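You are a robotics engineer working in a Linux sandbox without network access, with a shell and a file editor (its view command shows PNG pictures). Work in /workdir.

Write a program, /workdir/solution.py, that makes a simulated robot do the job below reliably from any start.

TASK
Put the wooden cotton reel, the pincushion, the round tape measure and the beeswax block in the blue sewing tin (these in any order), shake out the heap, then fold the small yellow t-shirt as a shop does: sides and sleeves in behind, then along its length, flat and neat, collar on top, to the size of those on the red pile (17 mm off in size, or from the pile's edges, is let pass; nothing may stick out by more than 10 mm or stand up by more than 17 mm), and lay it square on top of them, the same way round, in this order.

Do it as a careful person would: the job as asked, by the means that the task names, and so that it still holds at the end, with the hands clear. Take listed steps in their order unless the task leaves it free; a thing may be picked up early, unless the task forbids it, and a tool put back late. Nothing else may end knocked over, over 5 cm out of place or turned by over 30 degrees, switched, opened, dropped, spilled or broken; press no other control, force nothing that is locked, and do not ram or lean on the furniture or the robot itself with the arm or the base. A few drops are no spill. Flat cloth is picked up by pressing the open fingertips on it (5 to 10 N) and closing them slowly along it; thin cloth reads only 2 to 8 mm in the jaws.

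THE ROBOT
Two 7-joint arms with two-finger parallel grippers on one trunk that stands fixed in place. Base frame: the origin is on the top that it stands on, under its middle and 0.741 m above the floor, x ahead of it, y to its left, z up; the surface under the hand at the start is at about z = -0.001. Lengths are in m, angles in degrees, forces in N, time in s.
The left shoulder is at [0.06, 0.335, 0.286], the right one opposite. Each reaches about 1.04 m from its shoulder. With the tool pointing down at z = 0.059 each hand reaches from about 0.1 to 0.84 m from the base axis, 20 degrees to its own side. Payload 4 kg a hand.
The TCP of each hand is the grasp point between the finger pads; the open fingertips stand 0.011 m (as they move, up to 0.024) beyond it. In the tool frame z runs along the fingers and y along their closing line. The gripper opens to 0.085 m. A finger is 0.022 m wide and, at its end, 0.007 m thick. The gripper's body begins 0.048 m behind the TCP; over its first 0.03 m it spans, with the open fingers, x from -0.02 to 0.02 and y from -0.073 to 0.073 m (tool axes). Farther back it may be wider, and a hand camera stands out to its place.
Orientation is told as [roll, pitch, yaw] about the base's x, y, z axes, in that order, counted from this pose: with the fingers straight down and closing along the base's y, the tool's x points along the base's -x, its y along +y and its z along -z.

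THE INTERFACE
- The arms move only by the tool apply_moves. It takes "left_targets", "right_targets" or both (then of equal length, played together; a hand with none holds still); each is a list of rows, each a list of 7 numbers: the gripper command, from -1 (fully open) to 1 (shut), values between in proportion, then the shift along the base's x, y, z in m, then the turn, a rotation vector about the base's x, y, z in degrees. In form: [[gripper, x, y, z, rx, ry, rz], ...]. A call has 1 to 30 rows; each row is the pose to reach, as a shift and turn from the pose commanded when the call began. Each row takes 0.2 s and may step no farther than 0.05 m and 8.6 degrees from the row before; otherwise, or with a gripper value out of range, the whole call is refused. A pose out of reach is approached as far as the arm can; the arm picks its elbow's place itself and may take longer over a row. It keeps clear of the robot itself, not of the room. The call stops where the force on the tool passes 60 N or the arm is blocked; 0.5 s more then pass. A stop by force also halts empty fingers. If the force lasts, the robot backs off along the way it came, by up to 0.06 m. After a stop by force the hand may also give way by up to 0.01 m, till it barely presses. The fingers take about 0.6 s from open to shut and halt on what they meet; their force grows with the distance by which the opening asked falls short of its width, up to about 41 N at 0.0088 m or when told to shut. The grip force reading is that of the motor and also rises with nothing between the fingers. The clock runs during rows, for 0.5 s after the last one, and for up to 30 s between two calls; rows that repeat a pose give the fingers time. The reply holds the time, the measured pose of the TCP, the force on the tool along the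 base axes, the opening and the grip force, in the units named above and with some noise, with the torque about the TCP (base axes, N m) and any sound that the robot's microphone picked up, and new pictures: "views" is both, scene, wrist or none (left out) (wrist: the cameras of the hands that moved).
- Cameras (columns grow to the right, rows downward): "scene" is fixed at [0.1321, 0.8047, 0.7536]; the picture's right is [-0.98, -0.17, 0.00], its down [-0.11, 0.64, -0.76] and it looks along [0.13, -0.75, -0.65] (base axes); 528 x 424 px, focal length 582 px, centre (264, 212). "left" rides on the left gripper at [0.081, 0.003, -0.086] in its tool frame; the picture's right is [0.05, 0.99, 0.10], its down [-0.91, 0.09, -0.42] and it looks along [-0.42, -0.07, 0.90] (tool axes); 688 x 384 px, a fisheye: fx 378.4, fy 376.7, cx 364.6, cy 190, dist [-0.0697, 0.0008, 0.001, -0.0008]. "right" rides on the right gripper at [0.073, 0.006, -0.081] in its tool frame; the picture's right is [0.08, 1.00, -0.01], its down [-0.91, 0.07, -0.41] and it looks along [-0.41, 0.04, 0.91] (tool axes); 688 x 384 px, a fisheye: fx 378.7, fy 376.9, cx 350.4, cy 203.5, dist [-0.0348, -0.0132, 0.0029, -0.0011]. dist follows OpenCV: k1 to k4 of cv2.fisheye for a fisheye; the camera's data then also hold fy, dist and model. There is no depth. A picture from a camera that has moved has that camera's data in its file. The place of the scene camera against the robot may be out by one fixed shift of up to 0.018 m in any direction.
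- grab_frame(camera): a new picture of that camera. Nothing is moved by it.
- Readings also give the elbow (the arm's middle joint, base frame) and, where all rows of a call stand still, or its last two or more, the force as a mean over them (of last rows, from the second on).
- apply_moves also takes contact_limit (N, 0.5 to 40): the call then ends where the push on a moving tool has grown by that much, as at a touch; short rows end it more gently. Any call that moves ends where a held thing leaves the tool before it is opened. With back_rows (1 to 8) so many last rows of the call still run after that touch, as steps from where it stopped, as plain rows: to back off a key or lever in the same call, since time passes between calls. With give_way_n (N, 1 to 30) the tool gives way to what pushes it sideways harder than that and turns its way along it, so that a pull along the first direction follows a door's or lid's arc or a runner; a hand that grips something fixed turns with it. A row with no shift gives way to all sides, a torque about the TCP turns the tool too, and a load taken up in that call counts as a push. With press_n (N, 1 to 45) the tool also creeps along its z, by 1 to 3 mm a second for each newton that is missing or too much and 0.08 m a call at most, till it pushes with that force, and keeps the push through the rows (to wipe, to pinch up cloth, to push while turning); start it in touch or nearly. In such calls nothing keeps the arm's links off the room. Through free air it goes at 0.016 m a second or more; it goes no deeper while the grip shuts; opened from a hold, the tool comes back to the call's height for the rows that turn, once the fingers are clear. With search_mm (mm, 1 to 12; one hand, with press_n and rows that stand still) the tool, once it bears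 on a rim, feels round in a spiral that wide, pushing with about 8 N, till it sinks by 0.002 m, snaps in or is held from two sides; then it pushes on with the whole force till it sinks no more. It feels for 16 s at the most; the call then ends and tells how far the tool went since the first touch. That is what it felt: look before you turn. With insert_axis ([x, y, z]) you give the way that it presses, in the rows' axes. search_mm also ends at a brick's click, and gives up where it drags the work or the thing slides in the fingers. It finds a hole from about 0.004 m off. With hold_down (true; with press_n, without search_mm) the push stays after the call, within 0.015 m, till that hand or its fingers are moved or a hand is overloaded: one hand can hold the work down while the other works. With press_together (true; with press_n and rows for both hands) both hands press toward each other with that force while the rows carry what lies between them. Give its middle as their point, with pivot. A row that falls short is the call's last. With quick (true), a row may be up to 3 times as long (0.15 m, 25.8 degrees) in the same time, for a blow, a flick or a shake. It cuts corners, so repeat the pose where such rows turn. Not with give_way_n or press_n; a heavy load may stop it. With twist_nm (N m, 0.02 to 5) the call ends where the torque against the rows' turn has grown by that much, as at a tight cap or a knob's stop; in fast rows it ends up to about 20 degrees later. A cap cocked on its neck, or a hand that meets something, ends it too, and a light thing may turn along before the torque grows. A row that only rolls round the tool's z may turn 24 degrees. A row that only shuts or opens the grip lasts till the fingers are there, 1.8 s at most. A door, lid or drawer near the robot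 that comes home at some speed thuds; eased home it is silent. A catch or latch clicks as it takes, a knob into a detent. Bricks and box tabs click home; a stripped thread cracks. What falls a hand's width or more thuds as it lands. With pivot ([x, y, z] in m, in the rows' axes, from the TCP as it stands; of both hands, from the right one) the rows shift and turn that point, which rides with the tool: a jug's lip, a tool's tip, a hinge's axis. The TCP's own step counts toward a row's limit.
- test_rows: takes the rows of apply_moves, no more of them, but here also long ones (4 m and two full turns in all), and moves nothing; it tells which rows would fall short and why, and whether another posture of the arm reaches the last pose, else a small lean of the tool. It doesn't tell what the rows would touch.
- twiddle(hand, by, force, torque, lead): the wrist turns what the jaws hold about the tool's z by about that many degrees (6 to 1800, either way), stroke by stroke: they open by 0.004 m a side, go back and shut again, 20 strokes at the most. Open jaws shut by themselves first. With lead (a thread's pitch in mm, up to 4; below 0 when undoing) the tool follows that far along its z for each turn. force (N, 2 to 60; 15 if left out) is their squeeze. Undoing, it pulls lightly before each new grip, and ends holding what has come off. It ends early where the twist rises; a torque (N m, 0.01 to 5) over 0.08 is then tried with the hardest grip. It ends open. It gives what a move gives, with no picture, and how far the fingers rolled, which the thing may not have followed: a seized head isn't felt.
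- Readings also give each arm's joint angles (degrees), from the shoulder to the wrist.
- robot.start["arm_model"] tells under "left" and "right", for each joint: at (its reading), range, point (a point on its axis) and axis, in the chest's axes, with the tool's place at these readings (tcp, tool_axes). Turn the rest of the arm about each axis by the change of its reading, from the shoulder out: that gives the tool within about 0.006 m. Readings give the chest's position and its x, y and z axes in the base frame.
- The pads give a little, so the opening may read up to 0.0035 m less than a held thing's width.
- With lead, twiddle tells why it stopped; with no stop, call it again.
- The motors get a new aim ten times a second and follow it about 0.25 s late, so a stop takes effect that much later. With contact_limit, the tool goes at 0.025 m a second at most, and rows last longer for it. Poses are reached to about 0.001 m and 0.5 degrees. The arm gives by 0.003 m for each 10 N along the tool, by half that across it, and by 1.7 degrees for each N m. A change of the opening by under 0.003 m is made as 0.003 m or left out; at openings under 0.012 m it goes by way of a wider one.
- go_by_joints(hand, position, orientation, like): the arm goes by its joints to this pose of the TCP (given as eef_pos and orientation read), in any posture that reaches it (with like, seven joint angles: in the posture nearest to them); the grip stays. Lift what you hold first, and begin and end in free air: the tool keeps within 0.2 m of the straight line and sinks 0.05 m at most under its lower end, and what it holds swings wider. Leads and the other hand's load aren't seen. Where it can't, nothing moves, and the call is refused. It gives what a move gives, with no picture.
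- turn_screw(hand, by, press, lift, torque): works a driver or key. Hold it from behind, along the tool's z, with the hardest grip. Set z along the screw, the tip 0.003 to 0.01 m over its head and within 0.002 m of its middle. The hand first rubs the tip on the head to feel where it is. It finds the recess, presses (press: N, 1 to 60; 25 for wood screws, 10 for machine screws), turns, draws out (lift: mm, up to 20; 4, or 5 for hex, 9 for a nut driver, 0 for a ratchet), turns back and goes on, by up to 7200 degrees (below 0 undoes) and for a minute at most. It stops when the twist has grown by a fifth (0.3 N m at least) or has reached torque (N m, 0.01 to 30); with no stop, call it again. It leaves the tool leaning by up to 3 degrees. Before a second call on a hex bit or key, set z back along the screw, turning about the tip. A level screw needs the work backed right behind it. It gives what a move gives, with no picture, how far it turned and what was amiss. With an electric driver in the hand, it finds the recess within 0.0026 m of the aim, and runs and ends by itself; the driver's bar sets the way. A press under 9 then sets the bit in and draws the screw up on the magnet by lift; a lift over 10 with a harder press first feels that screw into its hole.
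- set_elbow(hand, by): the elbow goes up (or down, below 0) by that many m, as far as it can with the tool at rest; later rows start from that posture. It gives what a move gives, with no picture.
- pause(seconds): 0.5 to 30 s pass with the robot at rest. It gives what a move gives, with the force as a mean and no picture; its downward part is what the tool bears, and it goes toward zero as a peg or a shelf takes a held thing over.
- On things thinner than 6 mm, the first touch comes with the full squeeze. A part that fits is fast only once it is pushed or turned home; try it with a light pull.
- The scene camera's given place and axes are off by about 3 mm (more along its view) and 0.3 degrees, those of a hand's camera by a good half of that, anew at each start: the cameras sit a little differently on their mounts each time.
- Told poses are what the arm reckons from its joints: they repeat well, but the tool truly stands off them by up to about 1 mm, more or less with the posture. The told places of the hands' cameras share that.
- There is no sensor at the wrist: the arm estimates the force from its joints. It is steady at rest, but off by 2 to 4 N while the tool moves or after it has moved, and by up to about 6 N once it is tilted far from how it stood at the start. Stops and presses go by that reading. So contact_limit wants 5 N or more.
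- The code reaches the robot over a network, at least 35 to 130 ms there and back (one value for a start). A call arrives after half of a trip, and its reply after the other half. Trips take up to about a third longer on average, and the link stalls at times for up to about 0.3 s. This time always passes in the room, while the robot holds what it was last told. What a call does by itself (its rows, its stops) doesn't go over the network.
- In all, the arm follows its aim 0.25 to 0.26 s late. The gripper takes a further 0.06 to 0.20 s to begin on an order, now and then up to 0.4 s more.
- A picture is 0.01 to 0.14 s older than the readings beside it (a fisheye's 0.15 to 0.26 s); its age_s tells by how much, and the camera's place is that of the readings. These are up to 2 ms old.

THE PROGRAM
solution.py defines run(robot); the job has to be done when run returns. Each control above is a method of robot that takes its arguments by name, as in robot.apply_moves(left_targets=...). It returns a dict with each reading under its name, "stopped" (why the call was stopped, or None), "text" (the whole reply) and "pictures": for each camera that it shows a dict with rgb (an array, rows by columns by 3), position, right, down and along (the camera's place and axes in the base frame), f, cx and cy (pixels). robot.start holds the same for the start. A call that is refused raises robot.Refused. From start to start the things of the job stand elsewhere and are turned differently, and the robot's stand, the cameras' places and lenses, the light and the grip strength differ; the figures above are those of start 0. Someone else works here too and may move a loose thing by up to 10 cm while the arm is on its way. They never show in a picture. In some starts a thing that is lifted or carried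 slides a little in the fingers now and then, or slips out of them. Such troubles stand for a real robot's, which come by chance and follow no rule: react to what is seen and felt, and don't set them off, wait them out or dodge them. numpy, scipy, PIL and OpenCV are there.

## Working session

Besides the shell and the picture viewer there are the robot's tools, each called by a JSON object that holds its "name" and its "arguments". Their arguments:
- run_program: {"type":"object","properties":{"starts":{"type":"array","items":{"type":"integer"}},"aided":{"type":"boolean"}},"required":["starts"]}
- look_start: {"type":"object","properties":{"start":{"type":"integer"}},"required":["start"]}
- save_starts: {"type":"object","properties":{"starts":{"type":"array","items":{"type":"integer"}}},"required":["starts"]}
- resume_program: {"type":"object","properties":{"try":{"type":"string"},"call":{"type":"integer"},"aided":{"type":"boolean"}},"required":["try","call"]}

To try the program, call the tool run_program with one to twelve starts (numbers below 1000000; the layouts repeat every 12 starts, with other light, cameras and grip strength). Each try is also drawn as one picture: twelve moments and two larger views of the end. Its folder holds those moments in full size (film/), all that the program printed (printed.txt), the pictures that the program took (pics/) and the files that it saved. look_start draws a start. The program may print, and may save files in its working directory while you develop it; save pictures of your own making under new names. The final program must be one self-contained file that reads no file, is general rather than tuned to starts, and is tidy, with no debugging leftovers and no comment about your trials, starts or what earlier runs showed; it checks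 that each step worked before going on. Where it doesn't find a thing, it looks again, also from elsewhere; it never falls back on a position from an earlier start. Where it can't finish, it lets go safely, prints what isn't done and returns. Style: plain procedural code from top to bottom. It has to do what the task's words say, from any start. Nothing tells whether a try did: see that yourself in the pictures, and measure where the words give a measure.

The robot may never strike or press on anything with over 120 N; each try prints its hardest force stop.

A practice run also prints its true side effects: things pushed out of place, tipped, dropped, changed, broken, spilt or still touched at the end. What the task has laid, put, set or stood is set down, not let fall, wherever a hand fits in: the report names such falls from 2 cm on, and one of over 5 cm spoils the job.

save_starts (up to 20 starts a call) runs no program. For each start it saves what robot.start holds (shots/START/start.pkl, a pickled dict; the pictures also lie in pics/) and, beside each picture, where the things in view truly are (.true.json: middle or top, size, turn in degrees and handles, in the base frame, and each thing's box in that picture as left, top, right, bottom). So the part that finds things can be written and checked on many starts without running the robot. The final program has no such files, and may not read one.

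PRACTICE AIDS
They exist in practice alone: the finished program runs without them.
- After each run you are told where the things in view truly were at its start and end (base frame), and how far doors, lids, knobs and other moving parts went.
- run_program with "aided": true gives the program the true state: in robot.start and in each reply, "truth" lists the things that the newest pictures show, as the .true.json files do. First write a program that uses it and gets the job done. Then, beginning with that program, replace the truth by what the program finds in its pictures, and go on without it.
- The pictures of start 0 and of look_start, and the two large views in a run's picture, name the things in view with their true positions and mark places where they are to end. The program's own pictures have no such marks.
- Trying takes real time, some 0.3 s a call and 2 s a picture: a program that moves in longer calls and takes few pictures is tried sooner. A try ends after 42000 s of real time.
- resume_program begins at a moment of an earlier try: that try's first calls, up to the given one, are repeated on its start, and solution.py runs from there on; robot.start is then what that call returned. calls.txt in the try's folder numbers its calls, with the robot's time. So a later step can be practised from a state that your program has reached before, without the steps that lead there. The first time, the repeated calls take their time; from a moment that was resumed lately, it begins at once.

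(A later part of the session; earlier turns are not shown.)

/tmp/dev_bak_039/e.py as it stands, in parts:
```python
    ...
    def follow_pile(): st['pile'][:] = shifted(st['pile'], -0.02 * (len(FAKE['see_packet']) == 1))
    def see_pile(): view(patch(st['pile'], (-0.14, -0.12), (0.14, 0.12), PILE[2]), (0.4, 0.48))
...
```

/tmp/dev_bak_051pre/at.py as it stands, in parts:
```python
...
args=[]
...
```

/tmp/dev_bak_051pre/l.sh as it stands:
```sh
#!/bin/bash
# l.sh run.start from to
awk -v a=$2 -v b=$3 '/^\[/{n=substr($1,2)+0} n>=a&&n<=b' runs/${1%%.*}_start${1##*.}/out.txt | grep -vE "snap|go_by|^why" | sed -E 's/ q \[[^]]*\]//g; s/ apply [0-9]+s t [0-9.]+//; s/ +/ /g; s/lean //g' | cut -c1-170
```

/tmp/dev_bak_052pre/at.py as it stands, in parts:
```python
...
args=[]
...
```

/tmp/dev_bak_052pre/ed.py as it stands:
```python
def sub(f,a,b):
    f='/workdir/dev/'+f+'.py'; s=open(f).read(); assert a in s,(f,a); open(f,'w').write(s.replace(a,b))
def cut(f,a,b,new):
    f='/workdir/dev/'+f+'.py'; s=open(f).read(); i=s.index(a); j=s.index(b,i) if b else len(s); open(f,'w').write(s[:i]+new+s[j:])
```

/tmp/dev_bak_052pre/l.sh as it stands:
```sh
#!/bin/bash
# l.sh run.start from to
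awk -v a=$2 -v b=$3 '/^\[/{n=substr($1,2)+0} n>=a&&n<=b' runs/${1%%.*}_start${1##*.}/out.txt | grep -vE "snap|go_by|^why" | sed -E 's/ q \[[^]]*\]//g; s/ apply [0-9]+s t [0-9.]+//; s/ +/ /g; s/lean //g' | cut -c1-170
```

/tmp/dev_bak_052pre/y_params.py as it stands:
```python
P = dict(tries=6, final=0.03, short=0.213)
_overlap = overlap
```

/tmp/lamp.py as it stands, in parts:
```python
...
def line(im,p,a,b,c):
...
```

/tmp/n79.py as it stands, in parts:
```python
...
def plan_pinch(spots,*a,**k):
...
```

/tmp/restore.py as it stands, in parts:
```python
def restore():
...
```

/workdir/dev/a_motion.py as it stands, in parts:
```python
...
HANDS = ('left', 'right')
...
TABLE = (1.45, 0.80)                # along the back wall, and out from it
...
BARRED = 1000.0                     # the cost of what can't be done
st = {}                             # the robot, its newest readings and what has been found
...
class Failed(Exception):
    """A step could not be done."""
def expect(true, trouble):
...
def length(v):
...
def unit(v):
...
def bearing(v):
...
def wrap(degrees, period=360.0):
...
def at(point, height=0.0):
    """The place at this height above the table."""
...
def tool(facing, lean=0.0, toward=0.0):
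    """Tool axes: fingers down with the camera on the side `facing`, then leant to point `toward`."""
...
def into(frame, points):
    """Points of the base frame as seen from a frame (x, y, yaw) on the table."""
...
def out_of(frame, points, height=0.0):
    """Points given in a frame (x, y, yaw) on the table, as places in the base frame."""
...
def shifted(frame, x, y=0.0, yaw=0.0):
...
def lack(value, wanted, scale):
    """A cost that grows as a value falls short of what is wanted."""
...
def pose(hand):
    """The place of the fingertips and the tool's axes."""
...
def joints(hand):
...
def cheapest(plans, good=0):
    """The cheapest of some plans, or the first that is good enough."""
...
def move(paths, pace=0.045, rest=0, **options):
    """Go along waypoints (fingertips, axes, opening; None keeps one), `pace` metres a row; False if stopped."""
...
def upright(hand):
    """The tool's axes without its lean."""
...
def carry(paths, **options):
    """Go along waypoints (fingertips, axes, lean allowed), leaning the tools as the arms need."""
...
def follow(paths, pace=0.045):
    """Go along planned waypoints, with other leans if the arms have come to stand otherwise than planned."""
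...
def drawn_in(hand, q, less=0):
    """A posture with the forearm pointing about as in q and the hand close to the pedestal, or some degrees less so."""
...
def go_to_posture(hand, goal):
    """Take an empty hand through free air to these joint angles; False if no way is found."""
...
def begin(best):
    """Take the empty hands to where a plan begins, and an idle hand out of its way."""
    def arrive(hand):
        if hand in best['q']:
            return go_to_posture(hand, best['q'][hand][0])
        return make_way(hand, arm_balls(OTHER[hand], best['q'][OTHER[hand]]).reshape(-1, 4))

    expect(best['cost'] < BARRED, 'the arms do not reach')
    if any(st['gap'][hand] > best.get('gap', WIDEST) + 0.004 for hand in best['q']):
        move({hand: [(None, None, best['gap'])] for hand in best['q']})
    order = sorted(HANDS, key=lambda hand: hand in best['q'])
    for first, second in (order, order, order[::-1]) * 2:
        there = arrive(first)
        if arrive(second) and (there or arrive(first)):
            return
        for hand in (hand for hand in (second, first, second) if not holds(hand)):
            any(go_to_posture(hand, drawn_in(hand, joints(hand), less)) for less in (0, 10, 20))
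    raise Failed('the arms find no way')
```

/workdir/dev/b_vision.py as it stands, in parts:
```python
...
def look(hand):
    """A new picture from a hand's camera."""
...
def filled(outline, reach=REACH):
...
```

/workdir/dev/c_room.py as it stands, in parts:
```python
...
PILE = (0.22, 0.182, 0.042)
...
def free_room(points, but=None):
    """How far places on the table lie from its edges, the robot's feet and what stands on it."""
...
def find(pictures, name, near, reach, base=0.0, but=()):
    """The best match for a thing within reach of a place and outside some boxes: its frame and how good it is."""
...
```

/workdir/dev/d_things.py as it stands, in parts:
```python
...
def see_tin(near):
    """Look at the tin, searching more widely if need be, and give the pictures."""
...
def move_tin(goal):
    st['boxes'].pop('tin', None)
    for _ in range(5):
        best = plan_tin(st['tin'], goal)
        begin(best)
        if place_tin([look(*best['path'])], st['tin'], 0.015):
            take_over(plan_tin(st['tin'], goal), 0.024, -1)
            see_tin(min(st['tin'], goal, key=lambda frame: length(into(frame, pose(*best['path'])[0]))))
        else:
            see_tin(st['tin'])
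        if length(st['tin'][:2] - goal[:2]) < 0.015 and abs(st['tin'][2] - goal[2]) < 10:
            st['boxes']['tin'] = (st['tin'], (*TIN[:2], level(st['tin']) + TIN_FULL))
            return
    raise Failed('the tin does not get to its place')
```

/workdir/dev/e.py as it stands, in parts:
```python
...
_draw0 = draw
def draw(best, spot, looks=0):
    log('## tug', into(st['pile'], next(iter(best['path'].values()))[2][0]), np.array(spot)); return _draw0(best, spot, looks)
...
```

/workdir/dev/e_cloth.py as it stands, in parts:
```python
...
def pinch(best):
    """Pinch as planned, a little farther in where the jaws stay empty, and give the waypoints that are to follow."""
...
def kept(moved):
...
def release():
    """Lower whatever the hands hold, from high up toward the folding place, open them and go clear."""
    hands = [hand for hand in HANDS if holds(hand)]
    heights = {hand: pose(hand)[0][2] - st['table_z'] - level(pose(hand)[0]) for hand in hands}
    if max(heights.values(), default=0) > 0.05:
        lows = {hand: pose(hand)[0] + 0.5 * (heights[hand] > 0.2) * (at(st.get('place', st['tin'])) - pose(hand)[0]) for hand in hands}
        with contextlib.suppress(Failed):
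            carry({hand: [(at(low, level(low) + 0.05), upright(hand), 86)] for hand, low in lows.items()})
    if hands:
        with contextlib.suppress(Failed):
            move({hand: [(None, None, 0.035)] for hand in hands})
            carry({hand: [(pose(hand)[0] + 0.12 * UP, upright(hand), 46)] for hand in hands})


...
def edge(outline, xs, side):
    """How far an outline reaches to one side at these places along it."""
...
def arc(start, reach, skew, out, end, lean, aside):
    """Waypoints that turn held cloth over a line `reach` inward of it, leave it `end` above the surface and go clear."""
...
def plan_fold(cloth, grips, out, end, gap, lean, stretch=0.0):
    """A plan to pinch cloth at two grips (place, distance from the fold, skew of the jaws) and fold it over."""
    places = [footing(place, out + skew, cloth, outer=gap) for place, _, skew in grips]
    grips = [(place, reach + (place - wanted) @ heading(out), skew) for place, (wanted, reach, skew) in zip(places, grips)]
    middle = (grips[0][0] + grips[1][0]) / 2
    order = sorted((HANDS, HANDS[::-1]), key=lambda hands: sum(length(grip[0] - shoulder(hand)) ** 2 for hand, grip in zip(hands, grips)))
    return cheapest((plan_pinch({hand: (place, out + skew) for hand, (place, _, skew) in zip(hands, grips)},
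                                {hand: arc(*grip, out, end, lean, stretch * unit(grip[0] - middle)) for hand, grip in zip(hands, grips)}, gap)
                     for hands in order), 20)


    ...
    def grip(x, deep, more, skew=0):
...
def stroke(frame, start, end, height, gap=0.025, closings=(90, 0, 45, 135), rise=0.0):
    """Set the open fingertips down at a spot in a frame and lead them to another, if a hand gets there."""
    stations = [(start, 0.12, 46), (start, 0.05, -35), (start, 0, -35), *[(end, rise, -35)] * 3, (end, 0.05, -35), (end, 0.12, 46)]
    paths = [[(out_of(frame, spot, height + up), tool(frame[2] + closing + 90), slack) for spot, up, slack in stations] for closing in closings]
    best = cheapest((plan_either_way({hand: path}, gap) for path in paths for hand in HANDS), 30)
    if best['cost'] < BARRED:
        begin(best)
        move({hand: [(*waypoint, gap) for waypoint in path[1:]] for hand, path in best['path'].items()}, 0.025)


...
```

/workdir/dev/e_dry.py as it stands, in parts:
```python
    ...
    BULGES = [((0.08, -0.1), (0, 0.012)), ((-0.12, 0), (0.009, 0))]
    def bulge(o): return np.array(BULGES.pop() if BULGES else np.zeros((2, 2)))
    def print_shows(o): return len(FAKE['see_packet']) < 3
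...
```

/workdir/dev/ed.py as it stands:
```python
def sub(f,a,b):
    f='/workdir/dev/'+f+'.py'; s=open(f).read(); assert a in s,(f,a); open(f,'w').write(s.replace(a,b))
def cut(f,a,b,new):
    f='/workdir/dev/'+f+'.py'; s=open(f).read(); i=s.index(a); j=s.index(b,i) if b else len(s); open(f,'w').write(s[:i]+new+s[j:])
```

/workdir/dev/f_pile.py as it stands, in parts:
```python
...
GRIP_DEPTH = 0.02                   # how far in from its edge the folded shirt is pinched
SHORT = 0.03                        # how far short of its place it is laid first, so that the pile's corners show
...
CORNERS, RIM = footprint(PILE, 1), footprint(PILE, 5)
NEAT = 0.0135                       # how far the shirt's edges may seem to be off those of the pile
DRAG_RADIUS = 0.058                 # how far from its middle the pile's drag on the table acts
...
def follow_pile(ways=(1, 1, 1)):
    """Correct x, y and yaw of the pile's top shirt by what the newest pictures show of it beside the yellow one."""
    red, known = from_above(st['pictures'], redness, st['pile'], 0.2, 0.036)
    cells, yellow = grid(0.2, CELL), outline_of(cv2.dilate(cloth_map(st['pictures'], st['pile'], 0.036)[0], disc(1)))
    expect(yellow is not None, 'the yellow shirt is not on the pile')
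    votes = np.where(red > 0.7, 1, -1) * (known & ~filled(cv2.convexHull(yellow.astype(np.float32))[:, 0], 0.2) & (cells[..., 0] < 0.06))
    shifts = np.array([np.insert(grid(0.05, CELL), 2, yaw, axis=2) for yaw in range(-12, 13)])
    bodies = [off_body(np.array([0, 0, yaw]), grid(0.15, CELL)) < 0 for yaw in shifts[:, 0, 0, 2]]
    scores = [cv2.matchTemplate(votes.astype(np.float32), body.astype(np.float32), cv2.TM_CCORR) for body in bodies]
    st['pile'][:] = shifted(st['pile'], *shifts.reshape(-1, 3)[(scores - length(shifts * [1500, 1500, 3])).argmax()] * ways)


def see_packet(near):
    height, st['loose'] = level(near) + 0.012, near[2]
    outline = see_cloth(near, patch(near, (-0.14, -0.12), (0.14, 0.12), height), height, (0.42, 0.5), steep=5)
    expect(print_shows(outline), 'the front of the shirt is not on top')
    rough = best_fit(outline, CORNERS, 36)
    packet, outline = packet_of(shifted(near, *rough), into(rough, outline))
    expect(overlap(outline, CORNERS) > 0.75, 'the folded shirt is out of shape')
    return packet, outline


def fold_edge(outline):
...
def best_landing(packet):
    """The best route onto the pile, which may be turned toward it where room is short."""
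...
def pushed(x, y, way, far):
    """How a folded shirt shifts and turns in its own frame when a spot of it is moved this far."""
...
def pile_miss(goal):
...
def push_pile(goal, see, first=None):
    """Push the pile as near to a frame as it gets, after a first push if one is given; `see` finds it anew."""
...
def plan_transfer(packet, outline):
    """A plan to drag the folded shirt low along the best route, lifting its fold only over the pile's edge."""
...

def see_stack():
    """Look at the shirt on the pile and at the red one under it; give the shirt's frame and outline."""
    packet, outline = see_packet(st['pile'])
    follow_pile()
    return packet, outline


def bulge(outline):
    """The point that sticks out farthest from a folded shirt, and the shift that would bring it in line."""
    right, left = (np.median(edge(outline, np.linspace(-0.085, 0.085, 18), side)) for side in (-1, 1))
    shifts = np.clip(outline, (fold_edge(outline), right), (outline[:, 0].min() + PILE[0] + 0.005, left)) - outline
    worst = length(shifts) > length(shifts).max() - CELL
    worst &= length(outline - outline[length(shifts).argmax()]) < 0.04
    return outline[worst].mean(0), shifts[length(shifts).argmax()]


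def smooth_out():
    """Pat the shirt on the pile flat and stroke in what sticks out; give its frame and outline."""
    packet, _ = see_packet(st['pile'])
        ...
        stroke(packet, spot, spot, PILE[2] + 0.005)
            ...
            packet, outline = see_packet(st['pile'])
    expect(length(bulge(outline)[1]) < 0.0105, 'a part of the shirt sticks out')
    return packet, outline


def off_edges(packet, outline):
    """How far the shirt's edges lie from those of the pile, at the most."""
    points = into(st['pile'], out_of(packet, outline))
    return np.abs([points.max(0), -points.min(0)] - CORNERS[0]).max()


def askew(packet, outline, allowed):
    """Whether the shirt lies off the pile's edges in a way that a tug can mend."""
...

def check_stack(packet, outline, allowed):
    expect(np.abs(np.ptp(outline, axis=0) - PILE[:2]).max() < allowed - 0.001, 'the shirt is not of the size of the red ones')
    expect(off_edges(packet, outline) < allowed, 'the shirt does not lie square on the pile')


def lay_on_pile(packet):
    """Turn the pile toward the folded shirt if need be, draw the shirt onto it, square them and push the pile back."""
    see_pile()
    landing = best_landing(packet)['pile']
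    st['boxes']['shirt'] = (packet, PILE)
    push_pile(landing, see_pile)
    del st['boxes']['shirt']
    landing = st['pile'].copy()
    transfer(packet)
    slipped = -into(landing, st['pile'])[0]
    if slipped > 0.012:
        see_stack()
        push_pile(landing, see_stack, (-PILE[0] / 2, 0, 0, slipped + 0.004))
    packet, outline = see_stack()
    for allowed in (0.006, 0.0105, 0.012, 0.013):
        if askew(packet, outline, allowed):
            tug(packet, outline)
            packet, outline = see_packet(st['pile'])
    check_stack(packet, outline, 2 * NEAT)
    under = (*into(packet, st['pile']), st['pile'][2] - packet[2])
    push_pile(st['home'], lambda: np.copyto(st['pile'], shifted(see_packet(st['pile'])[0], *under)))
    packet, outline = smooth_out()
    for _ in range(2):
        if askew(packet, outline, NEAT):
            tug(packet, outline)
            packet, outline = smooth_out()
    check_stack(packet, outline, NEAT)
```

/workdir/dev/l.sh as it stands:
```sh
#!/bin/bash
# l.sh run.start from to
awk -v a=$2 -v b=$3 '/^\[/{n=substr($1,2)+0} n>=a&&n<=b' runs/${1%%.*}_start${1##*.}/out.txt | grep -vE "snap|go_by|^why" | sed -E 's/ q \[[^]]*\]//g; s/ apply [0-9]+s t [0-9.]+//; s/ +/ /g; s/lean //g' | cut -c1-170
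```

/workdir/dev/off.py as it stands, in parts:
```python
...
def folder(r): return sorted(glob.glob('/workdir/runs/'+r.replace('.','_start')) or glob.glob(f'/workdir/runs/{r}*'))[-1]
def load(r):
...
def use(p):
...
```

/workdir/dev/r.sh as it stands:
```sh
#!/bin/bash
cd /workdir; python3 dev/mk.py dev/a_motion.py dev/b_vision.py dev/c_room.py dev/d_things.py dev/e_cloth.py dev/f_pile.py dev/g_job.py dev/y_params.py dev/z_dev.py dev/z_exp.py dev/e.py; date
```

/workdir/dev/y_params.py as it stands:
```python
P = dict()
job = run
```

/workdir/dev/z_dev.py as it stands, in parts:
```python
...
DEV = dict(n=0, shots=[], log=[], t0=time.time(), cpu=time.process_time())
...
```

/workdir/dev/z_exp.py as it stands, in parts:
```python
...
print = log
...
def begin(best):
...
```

View /workdir/pics/a.png

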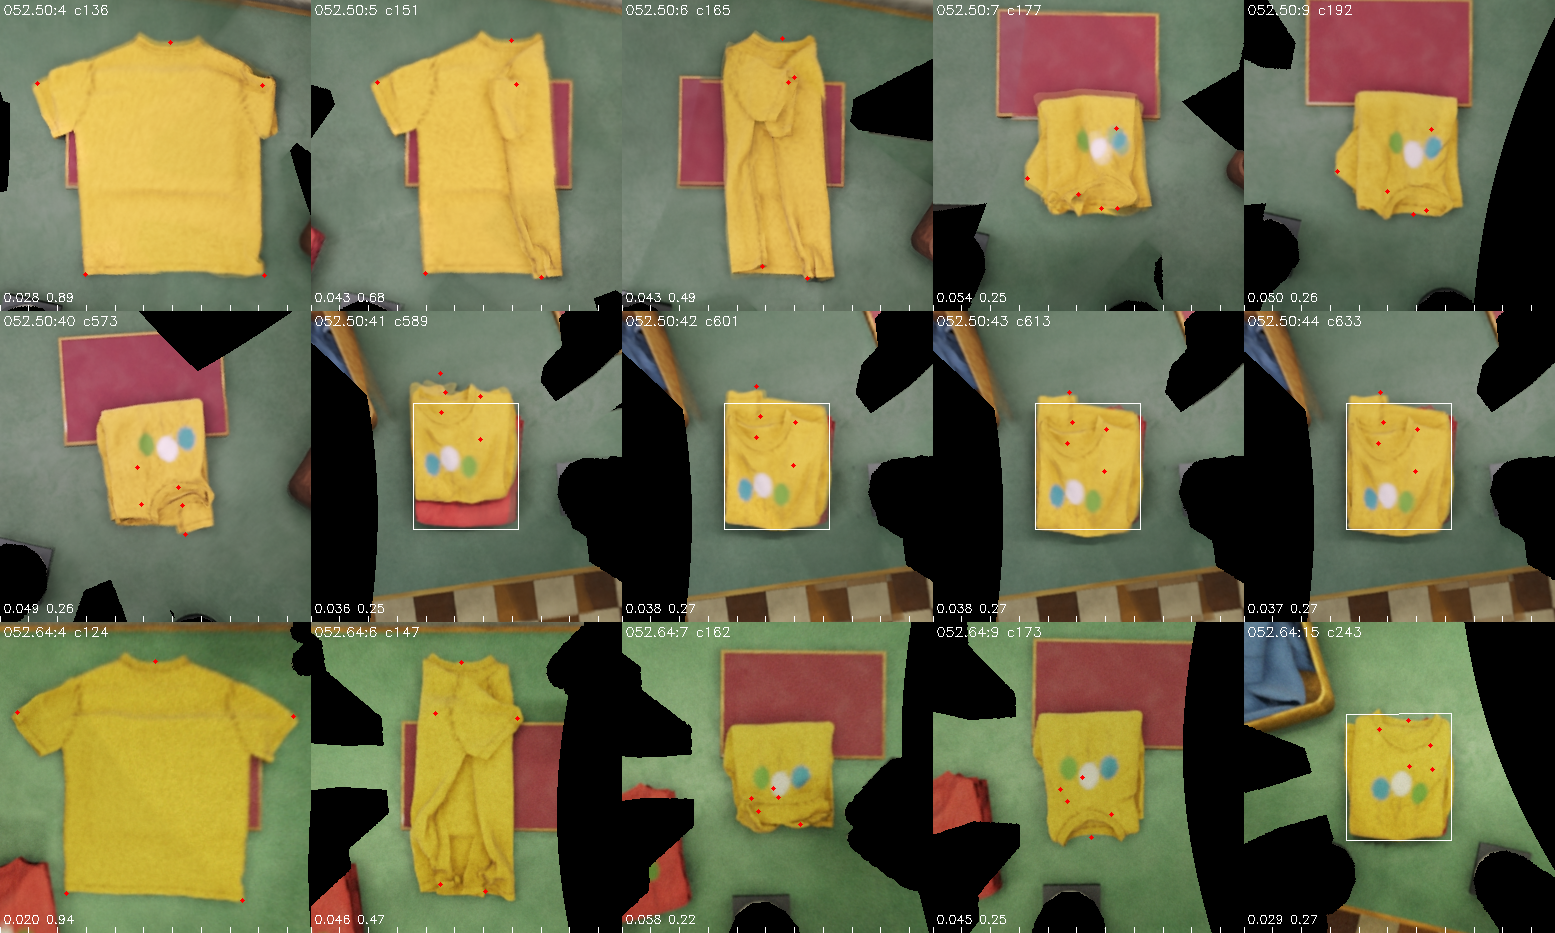

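```bash
cd /workdir && cat > /tmp/pg.py <<'EOF'
import re,glob,numpy as np
for d in sorted(glob.glob('/workdir/runs/05[0-2]_*')):
    S=None; out=[]; g=None; state=0
    for l in open(d+'/out.txt'):
        if 'Trouble' in l or l.startswith('## spread'): S=None; g=None
        m=re.match(r'## see_packet call \d+ \(array\(\[(.*?),.*array\(\[([\d. ]+),',l)
        if m:
            n=float(m[2]); x=float(m[1])
            if S and g: out.append(f"{'T' if abs(S[1])>0.1 or far else 't'}{g[0]:.1f}/{g[-1]:.1f}:{1000*(n-S[0]):+.0f}({1000*(S[1]-x):.0f})")
            S=(n,x); g=None; far=False
        m=re.match(r'\[\d+\] apply \S+ t \S+ \+([\d.]+).*? gap ([\d.]+) ',l)
        if m and S and 0<float(m[2])<0.0095:
            g=(g or [])+[1000*float(m[2])]; far|=float(m[1])>4
    print(d[-11:].replace('start',''),*out)
EOF
python3 /tmp/pg.py | cut -c1-200
```

```text
050_24 T5.3/4.0:-7(208) t3.6/3.6:+5(35)
050_25 T5.2/3.2:-6(228) t6.0/2.8:-8(54)
050_26 T6.9/2.8:+2(174) t2.0/2.0:+0(26)
050_27 T2.0/2.0:+0(204) t2.0/2.0:+7(31)
050_29 T5.2/2.8:-7(155) t2.0/2.0:+9(21) t3.2/2.8:-4(17) T7.6/3.6:-5(164) t1.2/1.2:+6(12) t4.0/3.6:+1(24)
050_30 T3.6/3.6:+2(255) t1.7/1.7:+7(21) t2.1/2.1:+0(6) T3.6/3.2:+0(227) t1.7/1.7:+1(21) t2.3/2.1:+1(8)
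050_33 T1.5/1.5:-17(66) t1.5/1.5:+13(44) T4.8/3.7:+0(87) t1.9/1.9:-4(47)
050_34 T6.4/3.2:-1(131) t1.6/1.6:+11(13) t2.4/2.4:-2(21)
050_35 T9.2/9.2:+1(-207) T6.4/2.4:-3(229) t9.2/9.2:+4(3) t1.5/1.5:-4(33) T9.2/9.2:+1(9)
050_40 T5.5/3.2:+9(40) t2.9/2.9:+5(43)
050_55 T3.3/3.3:+16(203) t1.7/1.7:+0(31)
050_56 T5.7/2.3:-18(31) t7.6/3.0:+17(24) t3.0/3.0:+1(22)
51_104 T6.8/4.2:-4(149) t3.0/2.7:+7(37)
051_36
051_37 T6.3/3.2:-5(274) t1.7/1.7:+20(15) t2.3/2.3:+3(5)
051_38 T4.0/3.2:-4(187) t2.0/2.0:+9(21) t3.2/3.2:+0(0)
051_39 T7.7/3.2:+3(169) t1.3/1.3:+9(9) t1.9/1.9:+9(11) t5.1/2.4:+4(5) t3.2/2.9:+1(3)
051_41
051_42 T2.9/1.9:-9(175) t2.4/1.9:+8(37)
051_45 T1.9/1.6:-10(149) t2.4/2.4:+24(37) t1.6/1.3:+2(0)
051_46 T4.5/2.4:-1(141) t6.7/6.4:+15(28)
051_47 T9.1/9.1:+1(-233) T4.9/3.2:+0(227) t0.7/3.2:+18(25)
051_52 T5.1/3.5:-1(39) t3.8/1.9:+23(25) t1.9/1.9:+4(9)
051_67 T9.3/9.3:-2(-185) T6.1/3.2:-3(234) t5.5/3.5:+10(45) T9.3/9.3:+6(-9)
52_116 T3.2/2.3:+0(92) t3.2/3.2:+4(45) t1.6/1.6:-1(-4) t2.1/2.1:+1(-5) t2.1/2.1:+2(-5)
052_48 T2.1/2.1:-1(211) t1.7/1.7:+5(43)
052_49 T5.9/3.3:-4(255) t2.0/1.5:+0(36) t2.9/2.4:+0(2)
052_50 T2.5/2.0:+3(133) t2.5/2.0:+6(51) t2.0/2.0:+1(1) t1.7/1.7:-3(-1) t2.0/2.0:+2(-1) T2.0/2.0:-23(164) t2.0/2.0:+37(25) t2.0/2.0:+4(10) t0.8/0.8:-2(0)
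052_51 T5.6/3.2:-1(178) t1.6/1.6:+6(31)
052_53 T7.3/3.2:-14(184) t1.3/0.8:+6(24)
052_54 T3.5/3.2:-12(162) t2.6/1.9:+3(27) T1.6/1.6:+2(-178) T2.6/1.9:-11(383) t1.9/1.9:+12(62)
052_57 T2.0/1.6:+7(134) t2.0/2.0:+11(33)
052_58 T2.3/2.0:-6(117) t2.0/2.0:+8(48)
052_59 T9.1/9.1:+0(-182) T4.1/3.6:-1(227) t2.9/2.9:-4(43) T9.1/9.1:+0(-15) t9.1/9.1:+0(-4)
052_64 T2.4/2.0:-23(0) t3.6/3.6:+13(44)
052_79
```

```bash
cd /workdir && cat > /tmp/t64.py <<'EOF'
exec(open('/workdir/dev/off.py').read())
sh=load('052.64'); print(st['tin home'], st['tin'])
for p in sh:
    if 243<p['call']<300:
        t=[x for x in p['truth'] if x['name']=='blue sewing tin']; use(p)
        f,s=find([p],'tin',st['tin home'],0.2,0.011)
        print(p['call'],p['cam'],f,round(s,2),t[0]['centre'] if t else None,t[0]['yaw'] if t else None)
for p in sh[:14]:
    t=[x for x in p['truth'] if x['name']=='blue sewing tin']
    if t: print(p['call'],t[0]['centre'],end=' ')
EOF
python3 /tmp/t64.py
```

```text
[ 0.449 -0.478 -1.327] [   0.447   -0.479 -181.13 ]
245 right [ 0.604 -0.509 88.587] 0.45 [0.588, -0.8, 0.01] -1.0
255 right [ 0.446 -0.482 -1.836] 1.19 [0.446, -0.479, 0.021] 88.0
257 right [ 0.446 -0.478  0.   ] 0.74 [0.446, -0.479, 0.021] 88.0
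259 right [ 0.445 -0.481 -1.413] 1.24 [0.446, -0.479, 0.021] 88.0
269 right [ 0.446 -0.481 -1.836] 1.17 [0.446, -0.48, 0.021] -92.0
271 right [ 0.447 -0.48  -0.706] 0.68 [0.446, -0.48, 0.021] -92.0
273 right [ 0.447 -0.478 -1.413] 1.23 [0.446, -0.48, 0.021] -92.0
283 right [ 0.446 -0.48  -1.836] 1.19 [0.447, -0.477, 0.021] 88.0
285 right [ 0.447 -0.476 -1.413] 0.74 [0.447, -0.477, 0.021] 88.0
287 right [ 0.448 -0.476 -1.413] 1.19 [0.447, -0.477, 0.021] 88.0
297 right [ 0.446 -0.48  -1.836] 1.17 [0.446, -0.476, 0.021] -91.0
299 right [ 0.446 -0.475  0.   ] 0.7 [0.446, -0.476, 0.021] -91.0
19 [0.448, -0.483, 0.021] 23 [0.448, -0.483, 0.021] 32 [0.448, -0.483, 0.021] 35 [0.448, -0.483, 0.021] 45 [0.448, -0.483, 0.021] 48 [0.448, -0.483, 0.021] 58 [0.448, -0.483, 0.021] 61 [0.448, -0.483, 0.021] 70 [0.448, -0.483, 0.021] 72 [0.448, -0.483, 0.021] 
```

```bash
cd /workdir && python3 - <<'EOF'
exec(open('/workdir/dev/ed.py').read())
sub('d_things', """            see_tin(min(st['tin'], goal, key=lambda frame: length(into(frame, pose(*best['path'])[0]))))
        else:
            see_tin(st['tin'])
""", """            st['tin'] = min(st['tin'], goal, key=lambda frame: length(into(frame, pose(*best['path'])[0])))
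        see_tin(st['tin'])
""")
sub('a_motion', "any(go_to_posture(hand, drawn_in(hand, joints(hand), less)) for less in (0, 10, 20))", "any(go_to_posture(hand, drawn_in(hand, part * joints(hand), less)) for part in (1, 0.5, 0) for less in (0, 10, 20))")
sub('e_cloth', """    return cheapest((plan_pinch({hand: (place, out + skew) for hand, (place, _, skew) in zip(hands, grips)},
                                {hand: arc(*grip, out, end, lean, stretch * unit(grip[0] - middle)) for hand, grip in zip(hands, grips)}, gap)
                     for hands in order), 20)
""", """    plans = (plan_pinch({hand: (place, out + skew) for hand, (place, _, skew) in zip(hands, grips)},
                        {hand: arc(*grip, out, end, lean, stretch * unit(grip[0] - middle)) for hand, grip in zip(hands, grips)}, gap)
             for hands in order)
    return cheapest(map(dearer, plans, (0, lack(length(places[0] - places[1]), 0.25, 0.01))), 20)
""")
sub('e_cloth', """    if best['cost'] < BARRED:
        begin(best)
        move({hand: [(*waypoint, gap)""", """    with contextlib.suppress(Failed):
        begin(best)
        move({hand: [(*waypoint, gap)""")
sub('f_pile', """    votes = np.where(red > 0.7, 1, -1) * (known & ~filled(cv2.convexHull(yellow.astype(np.float32))[:, 0], 0.2) & (cells[..., 0] < 0.06))
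""", """    known &= (cells[..., 0] < 0.06) & (free_room(out_of(st['pile'], cells), but='pile') > 0)
    votes = np.where(red > 0.7, 1, -1) * (known & ~filled(cv2.convexHull(yellow.astype(np.float32))[:, 0], 0.2))
""")
sub('g_job', """            break
    return packet
""", """            break
    _, shift = bulge(outline)
    st['loose'] = packet[2] + bearing(-shift)
    expect(abs(shift[1]) < 0.025, 'a sleeve sticks out')
    return packet
""")
EOF
cat dev/embed.py dev/r.sh; grep -n "states" dev/*.py | cut -c1-140; python3 - <<'EOF'
exec(open('/workdir/dev/off.py').read())
for s in (48,49,50,51,64,53,54,79,116,57,58,59):
    d=folder(f'052.{s}'); S=pickle.load(open(d+'/st.pkl','rb')); S.pop('arm',None); S['boxes'].pop('tin',None); st.update(S)
    print(s, into(st['table'],st['home']), round(free_room(st['home'][:2],but='pile'),3), round(free_room(out_of(st['home'],RIM),but='pile').min(),3))
EOF
```

```text
"""embed.py RUN.START[:call]...: python text that restores st at a resumed moment, keyed by the robot's time"""
import pickle,sys,glob,numpy as np
out={}
for a in sys.argv[1:]:
    r,_,c=a.partition(':'); d='/workdir/runs/'+r.replace('.','_start')
    s=pickle.load(open(d+'/st.pkl','rb')); calls=open(d+'/calls.txt').read().strip().split('\n')
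    t=float(calls[int(c)-1 if c else -1].split()[1])
    out[t]={k:s[k] for k in ('table','table_z','boxes','pile','board','tin','place','across','home','tin home') if k in s}; out[t]['name']=a
print('def restore():\n    from numpy import array\n    S = '+repr(out).replace('\n',' ')+"\n    st.update(S[min(S, key=lambda t: abs(t - st['now']['t']))]); st['boxes']['pile'] = (st['pile'], PILE); mind_lamp(st['table_z']); st['left undone'] = []; log('## resumed', st['name'])")
#!/bin/bash
cd /workdir; python3 dev/mk.py dev/a_motion.py dev/b_vision.py dev/c_room.py dev/d_things.py dev/e_cloth.py dev/f_pile.py dev/g_job.py dev/y_params.py dev/z_dev.py dev/z_exp.py dev/e.py; date
dev/collect.py:1:"""collect.py RUN...: outlines of all cloth states -> /tmp/states.pkl"""
dev/collect.py:3:F='/workdir/dev/states.pkl'
dev/z_dev.py:10:    DEV.setdefault('states', {})[DEV['n']] = pickle.dumps({k: v for k, v in st.items() if k not in ('robot', 'now', 'arm')})
48 [0.955 0.531] 0.143 0.052
49 [0.974 0.611] 0.157 0.06
50 [0.984 0.552] 0.165 0.056
51 [0.967 0.542] 0.169 0.027
64 [0.915 0.513] 0.176 0.035
53 [0.955 0.611] 0.154 0.042
54 [0.96  0.561] 0.157 0.024
79 [0.971 0.562] 0.137 0.044
116 [0.925 0.54 ] 0.156 0.018
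57 [0.946 0.591] 0.133 0.039
58 [0.98  0.561] 0.134 0.035
59 [0.942 0.532] 0.139 0.039
```

```bash
cd /workdir && python3 - <<'EOF'
exec(open('/workdir/dev/ed.py').read())
cut('f_pile', 'def draw(best, spot, looks=0):', 'def see_stack(', '''def lay_down(hand, spot, looks=0):
    """Let go of the shirt at a spot (x, y, way out) of the top red one; with looks, hop after that where it is dragged along."""
    axes = upright(hand)

    def over_spot(far, height):
        return out_of(shifted(st['pile'], *spot), (far, 0), PILE[2] + height), axes, 46

    for _ in range(looks):
        st['pictures'] = [look(hand)]
        follow_pile((1, 0, 0))
        far = length((over_spot(0, 0)[0] - pose(hand)[0])[:2])
        if far < 0.006 or into(st['table'], st['pile'])[1] > TABLE[1] - 0.1:
            break
        carry({hand: [over_spot(-far, 0.02 + P['hop'] * far), over_spot(-far / 3, 0.02 + P['hop'] * far), over_spot(0, 0.02)]}, pace=P['pace'])
    carry({hand: [over_spot(0, 0.012)]})
    move({hand: [(None, None, 0.025)]})
    carry({hand: [over_spot(0.035, 0.024), over_spot(0.035, 0.12)]}, pace=0.02)


def draw(best, spot, looks=0):
    """Draw the shirt as planned and lay it down at a spot of the pile; False if it does not get there."""
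    try:
        (hand, path), = pinch(best).items()
        kept(follow({hand: path[:-1]}, 0.025))
        lay_down(hand, spot, looks)
        return True
    except Failed as trouble:
        print('Trouble with drawing the shirt: %s' % trouble)
        release()
        return False


def transfer(packet):
    """Draw the folded shirt onto the pile, taking it anew where it slips out on the way."""
    for _ in range(4):
        best = plan_transfer(*see_packet(packet))
        if draw(best, (GRIP_DEPTH + SHORT - PILE[0] / 2, 0, 180), looks=4):
            return
        away = length(best['places'] - pose(*best['path'])[0][:2])
        packet = best['frames'][away.argmin() if away.min() < 0.04 else 0]
        if pile_miss(packet) < 0.12:
            return
    raise Failed('the shirt does not get onto the pile')


def off_edges(packet, outline):
    """How far the shirt's edges lie from those of the pile, at the most."""
    points = into(st['pile'], out_of(packet, outline))
    return np.abs([points.max(0), -points.min(0)] - CORNERS[0]).max()


def off_square(packet, outline):
    """The same for its edges and corners."""
    return max(off_edges(packet, outline), np.abs(into(st['pile'], out_of(packet, 0.7 * CORNERS)) - 0.7 * CORNERS).max())


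def tug(packet, outline, allowed):
    """Draw the shirt square on the pile by the best spot of its fold or sides; False if there is no need or no gain."""
    spots = [(edge(outline[:, ::-1], y, -1) + GRIP_DEPTH, y, 180) for y in np.linspace(-0.05, 0.05, 11)]
    spots += [(x, edge(outline, x, side) - side * GRIP_DEPTH, 90 * side) for side in (-1, 1) for x in np.linspace(-0.06, 0.04, 11)]
    x, y, out, slant, far = np.transpose([(*spot, slant, far) for spot in spots for slant in range(-50, 51, 5) for far in np.arange(0.004, 0.1, 0.002)])
    shifts = pushed(x, y, out + slant, far)
    costs = (length(shifts[:, :2] - into(packet, st['pile'])) / 0.003) ** 2 + ((shifts[:, 2] - wrap(st['pile'][2] - packet[2])) / 1.7) ** 2
    i = (costs + (slant / 35) ** 2 + np.where(out == 180, (y / 0.04) ** 2, 4)).argmin()
    if off_square(packet, outline) < max(allowed, off_square(shifted(packet, *shifts[i]), outline) + 0.004):
        return False
    start, stretch = shifted(packet, x[i], y[i], out[i]), 0.004 + 0.25 * min(far[i], 0.04)
    end = shifted(shifted(shifted(packet, *shifts[i]), x[i], y[i], out[i]), stretch)
    path = [(out_of(end, (beyond, 0), PILE[2] + 0.02), tool(end[2] + 90), 35) for beyond in (0, 0.035)]
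    best = cheapest(plan_pinch({hand: (at(start, 0.004), start[2])}, {hand: path}, 2 * GRIP_DEPTH) for hand in HANDS)
    draw(best, (*into(st['pile'], end), end[2] - st['pile'][2]))
    return best['cost'] < BARRED


''')
cut('f_pile', 'def off_edges(packet, outline):\n    """How far the shirt\'s edges lie from those of the pile, at the most."""\n    points = into(st[\'pile\'], out_of(packet, outline))\n    return np.abs([points.max(0), -points.min(0)] - CORNERS[0]).max()\n\n\ndef askew', None, '''def check_stack(packet, outline, allowed):
    expect(np.abs(np.ptp(outline, axis=0) - PILE[:2]).max() < allowed, 'the shirt is not of the size of the red ones')
    expect(off_edges(packet, outline) < allowed, 'the shirt does not lie square on the pile')


def lay_on_pile(packet):
    """Turn the pile toward the folded shirt if need be, draw the shirt onto it, square them and push the pile back."""
    see_pile()
    landing = best_landing(packet)['pile']
    st['boxes']['shirt'] = (packet, PILE)
    push_pile(landing, see_pile)
    del st['boxes']['shirt']
    landing = st['pile'].copy()
    transfer(packet)
    slipped = -into(landing, st['pile'])[0]
    if slipped > 0.012:
        see_stack()
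        push_pile(landing, see_stack, (-PILE[0] / 2, 0, 0, slipped + 0.004))
    packet, outline = see_stack()
    for allowed in (0.008, 0.0105, 0.012, 0.013):
        if tug(packet, outline, allowed):
            packet, outline = see_packet(st['pile'])
    check_stack(packet, outline, 2 * NEAT)
    under = (*into(packet, st['pile']), st['pile'][2] - packet[2])
    push_pile(st['home'], lambda: np.copyto(st['pile'], shifted(see_packet(st['pile'])[0], *under)))
    packet, outline = smooth_out()
    for allowed in (0.014, 0.015):
        if tug(packet, outline, allowed):
            packet, outline = smooth_out()
    expect(length(bulge(outline, NEAT)[1]) < 0.0105, 'a part of the shirt sticks out')
    check_stack(packet, outline, NEAT)
''')
sub('f_pile', "NEAT = 0.0135 ", "NEAT = 0.016  ")
sub('f_pile', """    expect(length(bulge(outline)[1]) < 0.0105, 'a part of the shirt sticks out')
    return packet, outline
""", """    return packet, outline
""")
sub('f_pile', "def bulge(outline):", "def bulge(outline, longer=0.005):")
sub('f_pile', "The point that sticks out farthest from a folded shirt, and the shift that would bring it in line.", "The point that sticks out farthest from a folded shirt, which may be so much too long, and the shift that would bring it in.")
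sub('f_pile', "outline[:, 0].min() + PILE[0] + 0.005, left)", "outline[:, 0].min() + PILE[0] + longer, left)")
sub('e_dry', "def bulge(o): return np.array(BULGES.pop() if BULGES else", "def bulge(o, k=0): return np.array(BULGES.pop() if BULGES and DEV.get('draws') else")
open('/workdir/dev/y_params.py','w').write("P = dict(hop=1.0, pace=0.015)\njob = run\n")
EOF
grep -n "see_pile call 196" runs/052_start49/out.txt
python3 dev/embed.py 052.49:205 > dev/e.py; sed -n '/^traced(.survey/,$p' dev/e_main.py >> dev/e.py; cat >> dev/e.py <<'EOF'
def main():
    restore(); st['pile'][:] = shifted(np.array([0.063, 0.54, 331.817]), 0.044); st['boxes'].pop('tin', None)
    lay_down('left', (GRIP_DEPTH + SHORT - PILE[0] / 2, 0, 180), 4)
    see_stack()
EOF
dev/r.sh
```

```text
235:## see_pile call 196 [  0.104   0.518 331.817]
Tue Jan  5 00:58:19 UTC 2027
```

{"name": "resume_program", "arguments": {"try": "052_start49", "call": 205, "aided": true}}

```text
start 49: the program ran to its end; ended at 587 s after 12 calls; force stops 0; side effects: tee pile was pushed out of place; picture: runs/053_start49/film.png
truly, at the start (base frame, m): wooden cotton reel middle [0.469, 0.173, 0.026], turned -149.0 degrees; blue sewing tin inside top [0.49, 0.042, 0.009], turned 107.0 degrees; pincushion middle [0.472, 0.23, 0.025], turned 50.0 degrees; round tape measure middle [0.393, 0.204, 0.014], turned -54.0 degrees; beeswax block middle [0.424, 0.135, 0.015], turned 85.0 degrees; small yellow t-shirt middle [0.168, 0.163, 0.026], its own corners (two of the hem, then the upper outer ends) [[0.149, 0.084, -0.005], [0.162, 0.157, -0.005], [0.28, 0.183, -0.005], [0.078, 0.129, -0.005]], the middle of its top edge [0.213, 0.239, 0.0], 21% lying open; blue sewing tin middle [0.49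, 0.042, 0.022], turned 107.0 degrees; mending board middle [0.469, 0.109, -0.001], turned -73.0 degrees; dark willow basket middle [0.391, -0.208, 0.031], turned 12.0 degrees; folded red t-shirt middle [0.116, 0.533, 0.025], turned -98.0 degrees
truly, at the end (base frame, m): wooden cotton reel middle [0.615, 0.602, 0.019], turned -45.0 degrees; blue sewing tin inside top [0.641, 0.566, -0.002], turned -179.0 degrees; pincushion middle [0.617, 0.536, 0.018], turned 124.0 degrees; round tape measure middle [0.67, 0.601, 0.007], turned 19.0 degrees; beeswax block middle [0.673, 0.534, 0.008], turned -179.0 degrees; small yellow t-shirt middle [0.043, 0.547, 0.048], its own corners (two of the hem, then the upper outer ends) [[0.134, 0.519, 0.044], [0.116, 0.492, 0.045], [0.081, 0.579, 0.05], [0.092, 0.537, 0.054]], the middle of its top edge [0.123, 0.484, 0.039], 25% lying open; dark willow basket middle [0.391, -0.208, 0.031], turned 12.0 degrees; mending board middle [0.469, 0.109, -0.001], turned -73.0 degrees; folded red t-shirt middle [0.024, 0.554, 0.025], turned -114.0 degrees; folded red t-shirt middle [0.052, 0.538, 0.004], turned -114.0 degrees
```

```bash
cd /workdir; dev/l.sh 053.49 0 20 | cut -c1-130; python3 dev/at.py 0.18 1.6 3 052.49:198,218 053.49:20
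```

```text
## resumed 052.49:205
## follow_pile call 3 (array([ 0.063, 0.54 , 331.817]), array([-0.051, -0.002]), -21)
[4] +3.2 cpu 1.3 | l [0.011 0.569 0.058] 16 gap 0.0033 F [0.9, -1.1, 1.1]
## follow_pile call 5 (array([ 0.03 , 0.558, 331.817]), array([-0.087, 0.012]), -21)
[6] +2.4 | l [-0.024 0.586 0.056] 8 gap 0.0029 F [0.0, 0.1, 2.2]
## follow_pile call 7 (array([ 0.01 , 0.568, 331.817]), array([-0.107, 0.02 ]), -21)
[8] +1.0 | l [-0.042 0.598 0.05 ] 8 gap 0.0033 F [0.1, -1.3, 1.4]
[9] +1.2 | l [-0.042 0.597 0.05 ] 8 gap 0.0253 F [0.5, -0.2, 0.6]
[10] +2.2 | l [-0.073 0.613 0.156] 0 gap 0.0253 F [1.0, -0.8, -0.3]
## see_cloth call 12 
## overlap 0.87
## see_packet call 12 (array([ 0.047, -0.002]), 0, array([0.228, 0.174]))
## follow_pile call 12 (array([ 0.023, 0.559, 340.817]), array([-0.093, 0.012]), -12)
## see_stack call 12 (array([ 0.03 , -0.005]), -9, array([0.228, 0.174]))
real total 2136
```

View /workdir/pics/a.png

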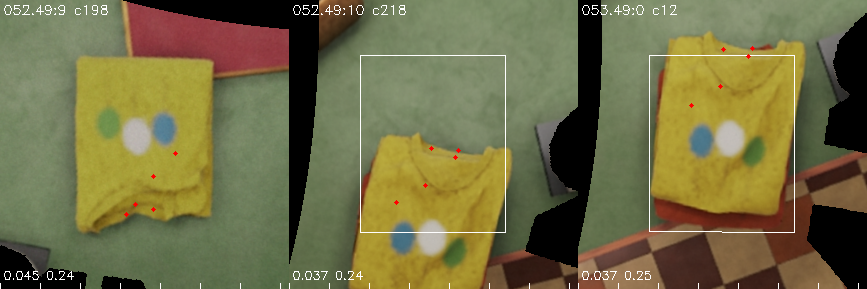

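```bash
cd /workdir && python3 - <<'EOF'
exec(open('/workdir/dev/ed.py').read())
sub('f_pile', """    known &= (cells[..., 0] < 0.06) & (free_room(out_of(st['pile'], cells), but='pile') > 0)
    votes = np.where(red > 0.7, 1, -1) * (known & ~filled(cv2.convexHull(yellow.astype(np.float32))[:, 0], 0.2))
""", """    known &= (cells[..., 0] < 0.06) & ~filled(cv2.convexHull(yellow.astype(np.float32))[:, 0], 0.2)
    over_table = free_room(out_of(st['pile'], cells), but='pile') > 0
    votes = np.where(red > 0.7, 0.4 + 0.6 * over_table, -1) * known         # the floor has red tiles
""")
open('/workdir/dev/y_params.py','w').write("P = dict(hop=1.7, pace=0.015)\njob = run\n")
EOF
dev/r.sh
```

```text
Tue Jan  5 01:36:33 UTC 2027
```

{"name": "resume_program", "arguments": {"try": "052_start49", "call": 205, "aided": true}}

```text
start 49: the program ran to its end; ended at 588 s after 12 calls; force stops 0; side effects: tee pile was pushed out of place; picture: runs/054_start49/film.png
truly, at the start (base frame, m): wooden cotton reel middle [0.469, 0.173, 0.026], turned -149.0 degrees; blue sewing tin inside top [0.49, 0.042, 0.009], turned 107.0 degrees; pincushion middle [0.472, 0.23, 0.025], turned 50.0 degrees; round tape measure middle [0.393, 0.204, 0.014], turned -54.0 degrees; beeswax block middle [0.424, 0.135, 0.015], turned 85.0 degrees; small yellow t-shirt middle [0.168, 0.163, 0.026], its own corners (two of the hem, then the upper outer ends) [[0.149, 0.084, -0.005], [0.162, 0.157, -0.005], [0.28, 0.183, -0.005], [0.078, 0.129, -0.005]], the middle of its top edge [0.213, 0.239, 0.0], 21% lying open; blue sewing tin middle [0.49, 0.042, 0.022], turned 107.0 degrees; mending board middle [0.469, 0.109, -0.001], turned -73.0 degrees; dark willow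 basket middle [0.391, -0.208, 0.031], turned 12.0 degrees; folded red t-shirt middle [0.116, 0.533, 0.025], turned -98.0 degrees
truly, at the end (base frame, m): wooden cotton reel middle [0.615, 0.602, 0.019], turned -45.0 degrees; blue sewing tin inside top [0.641, 0.566, -0.002], turned -179.0 degrees; pincushion middle [0.617, 0.536, 0.018], turned 124.0 degrees; round tape measure middle [0.67, 0.601, 0.007], turned 19.0 degrees; beeswax block middle [0.673, 0.534, 0.008], turned -179.0 degrees; small yellow t-shirt middle [0.053, 0.538, 0.048], its own corners (two of the hem, then the upper outer ends) [[0.144, 0.51, 0.042], [0.123, 0.482, 0.044], [0.093, 0.568, 0.05], [0.104, 0.525, 0.054]], the middle of its top edge [0.132, 0.473, 0.033], 25% lying open; dark willow basket middle [0.391, -0.208, 0.031], turned 12.0 degrees; mending board middle [0.469, 0.109, -0.001], turned -73.0 degrees; folded red t-shirt middle [0.028, 0.554, 0.025], turned -116.0 degrees; folded red t-shirt middle [0.062, 0.534, 0.004], turned -116.0 degrees
```

```bash
cd /workdir; dev/l.sh 054.49 0 20 | cut -c1-130; python3 dev/fe.py 054.49; python3 dev/at.py 0.18 1.6 3 053.49:20 054.49:20
```

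```text
## resumed 052.49:205
## follow_pile call 3 (array([ 0.063, 0.54 , 331.817]), array([-0.051, -0.002]), -21)
[4] +3.8 | l [0.011 0.568 0.058] 16 gap 0.0029 F [-1.3, 1.3, 1.1]
## follow_pile call 5 (array([ 0.031, 0.557, 331.817]), array([-0.085, 0.011]), -21)
[6] +3.2 | l [-0.022 0.585 0.057] 8 gap 0.0029 F [-0.8, -0.9, 0.9]
## follow_pile call 7 (array([ 0.024, 0.561, 331.817]), array([-0.092, 0.014]), -21)
[8] +1.0 | l [-0.028 0.589 0.049] 8 gap 0.0033 F [0.7, -1.1, 1.8]
[9] +1.2 | l [-0.028 0.589 0.049] 8 gap 0.0249 F [0.1, -0.4, 1.0]
[10] +2.2 | l [-0.06 0.606 0.156] 8 gap 0.0253 F [-0.5, 0.8, 0.3]
## see_cloth call 12 
## overlap 0.87
## see_packet call 12 (array([ 0.042, -0.007]), -1, array([0.223, 0.176]))
## follow_pile call 12 (array([ 0.025, 0.558, 337.817]), array([-0.091, 0.012]), -15)
## see_stack call 12 (array([ 0.039, -0.009]), -7, array([0.223, 0.176]))
real total 229
054.49 f3:1,2,0 b28,-2 f5:1,4,-2 b39,-3 f7:-7,5,-2 b39,-3 f12:-4,2,4 b39,-3
```

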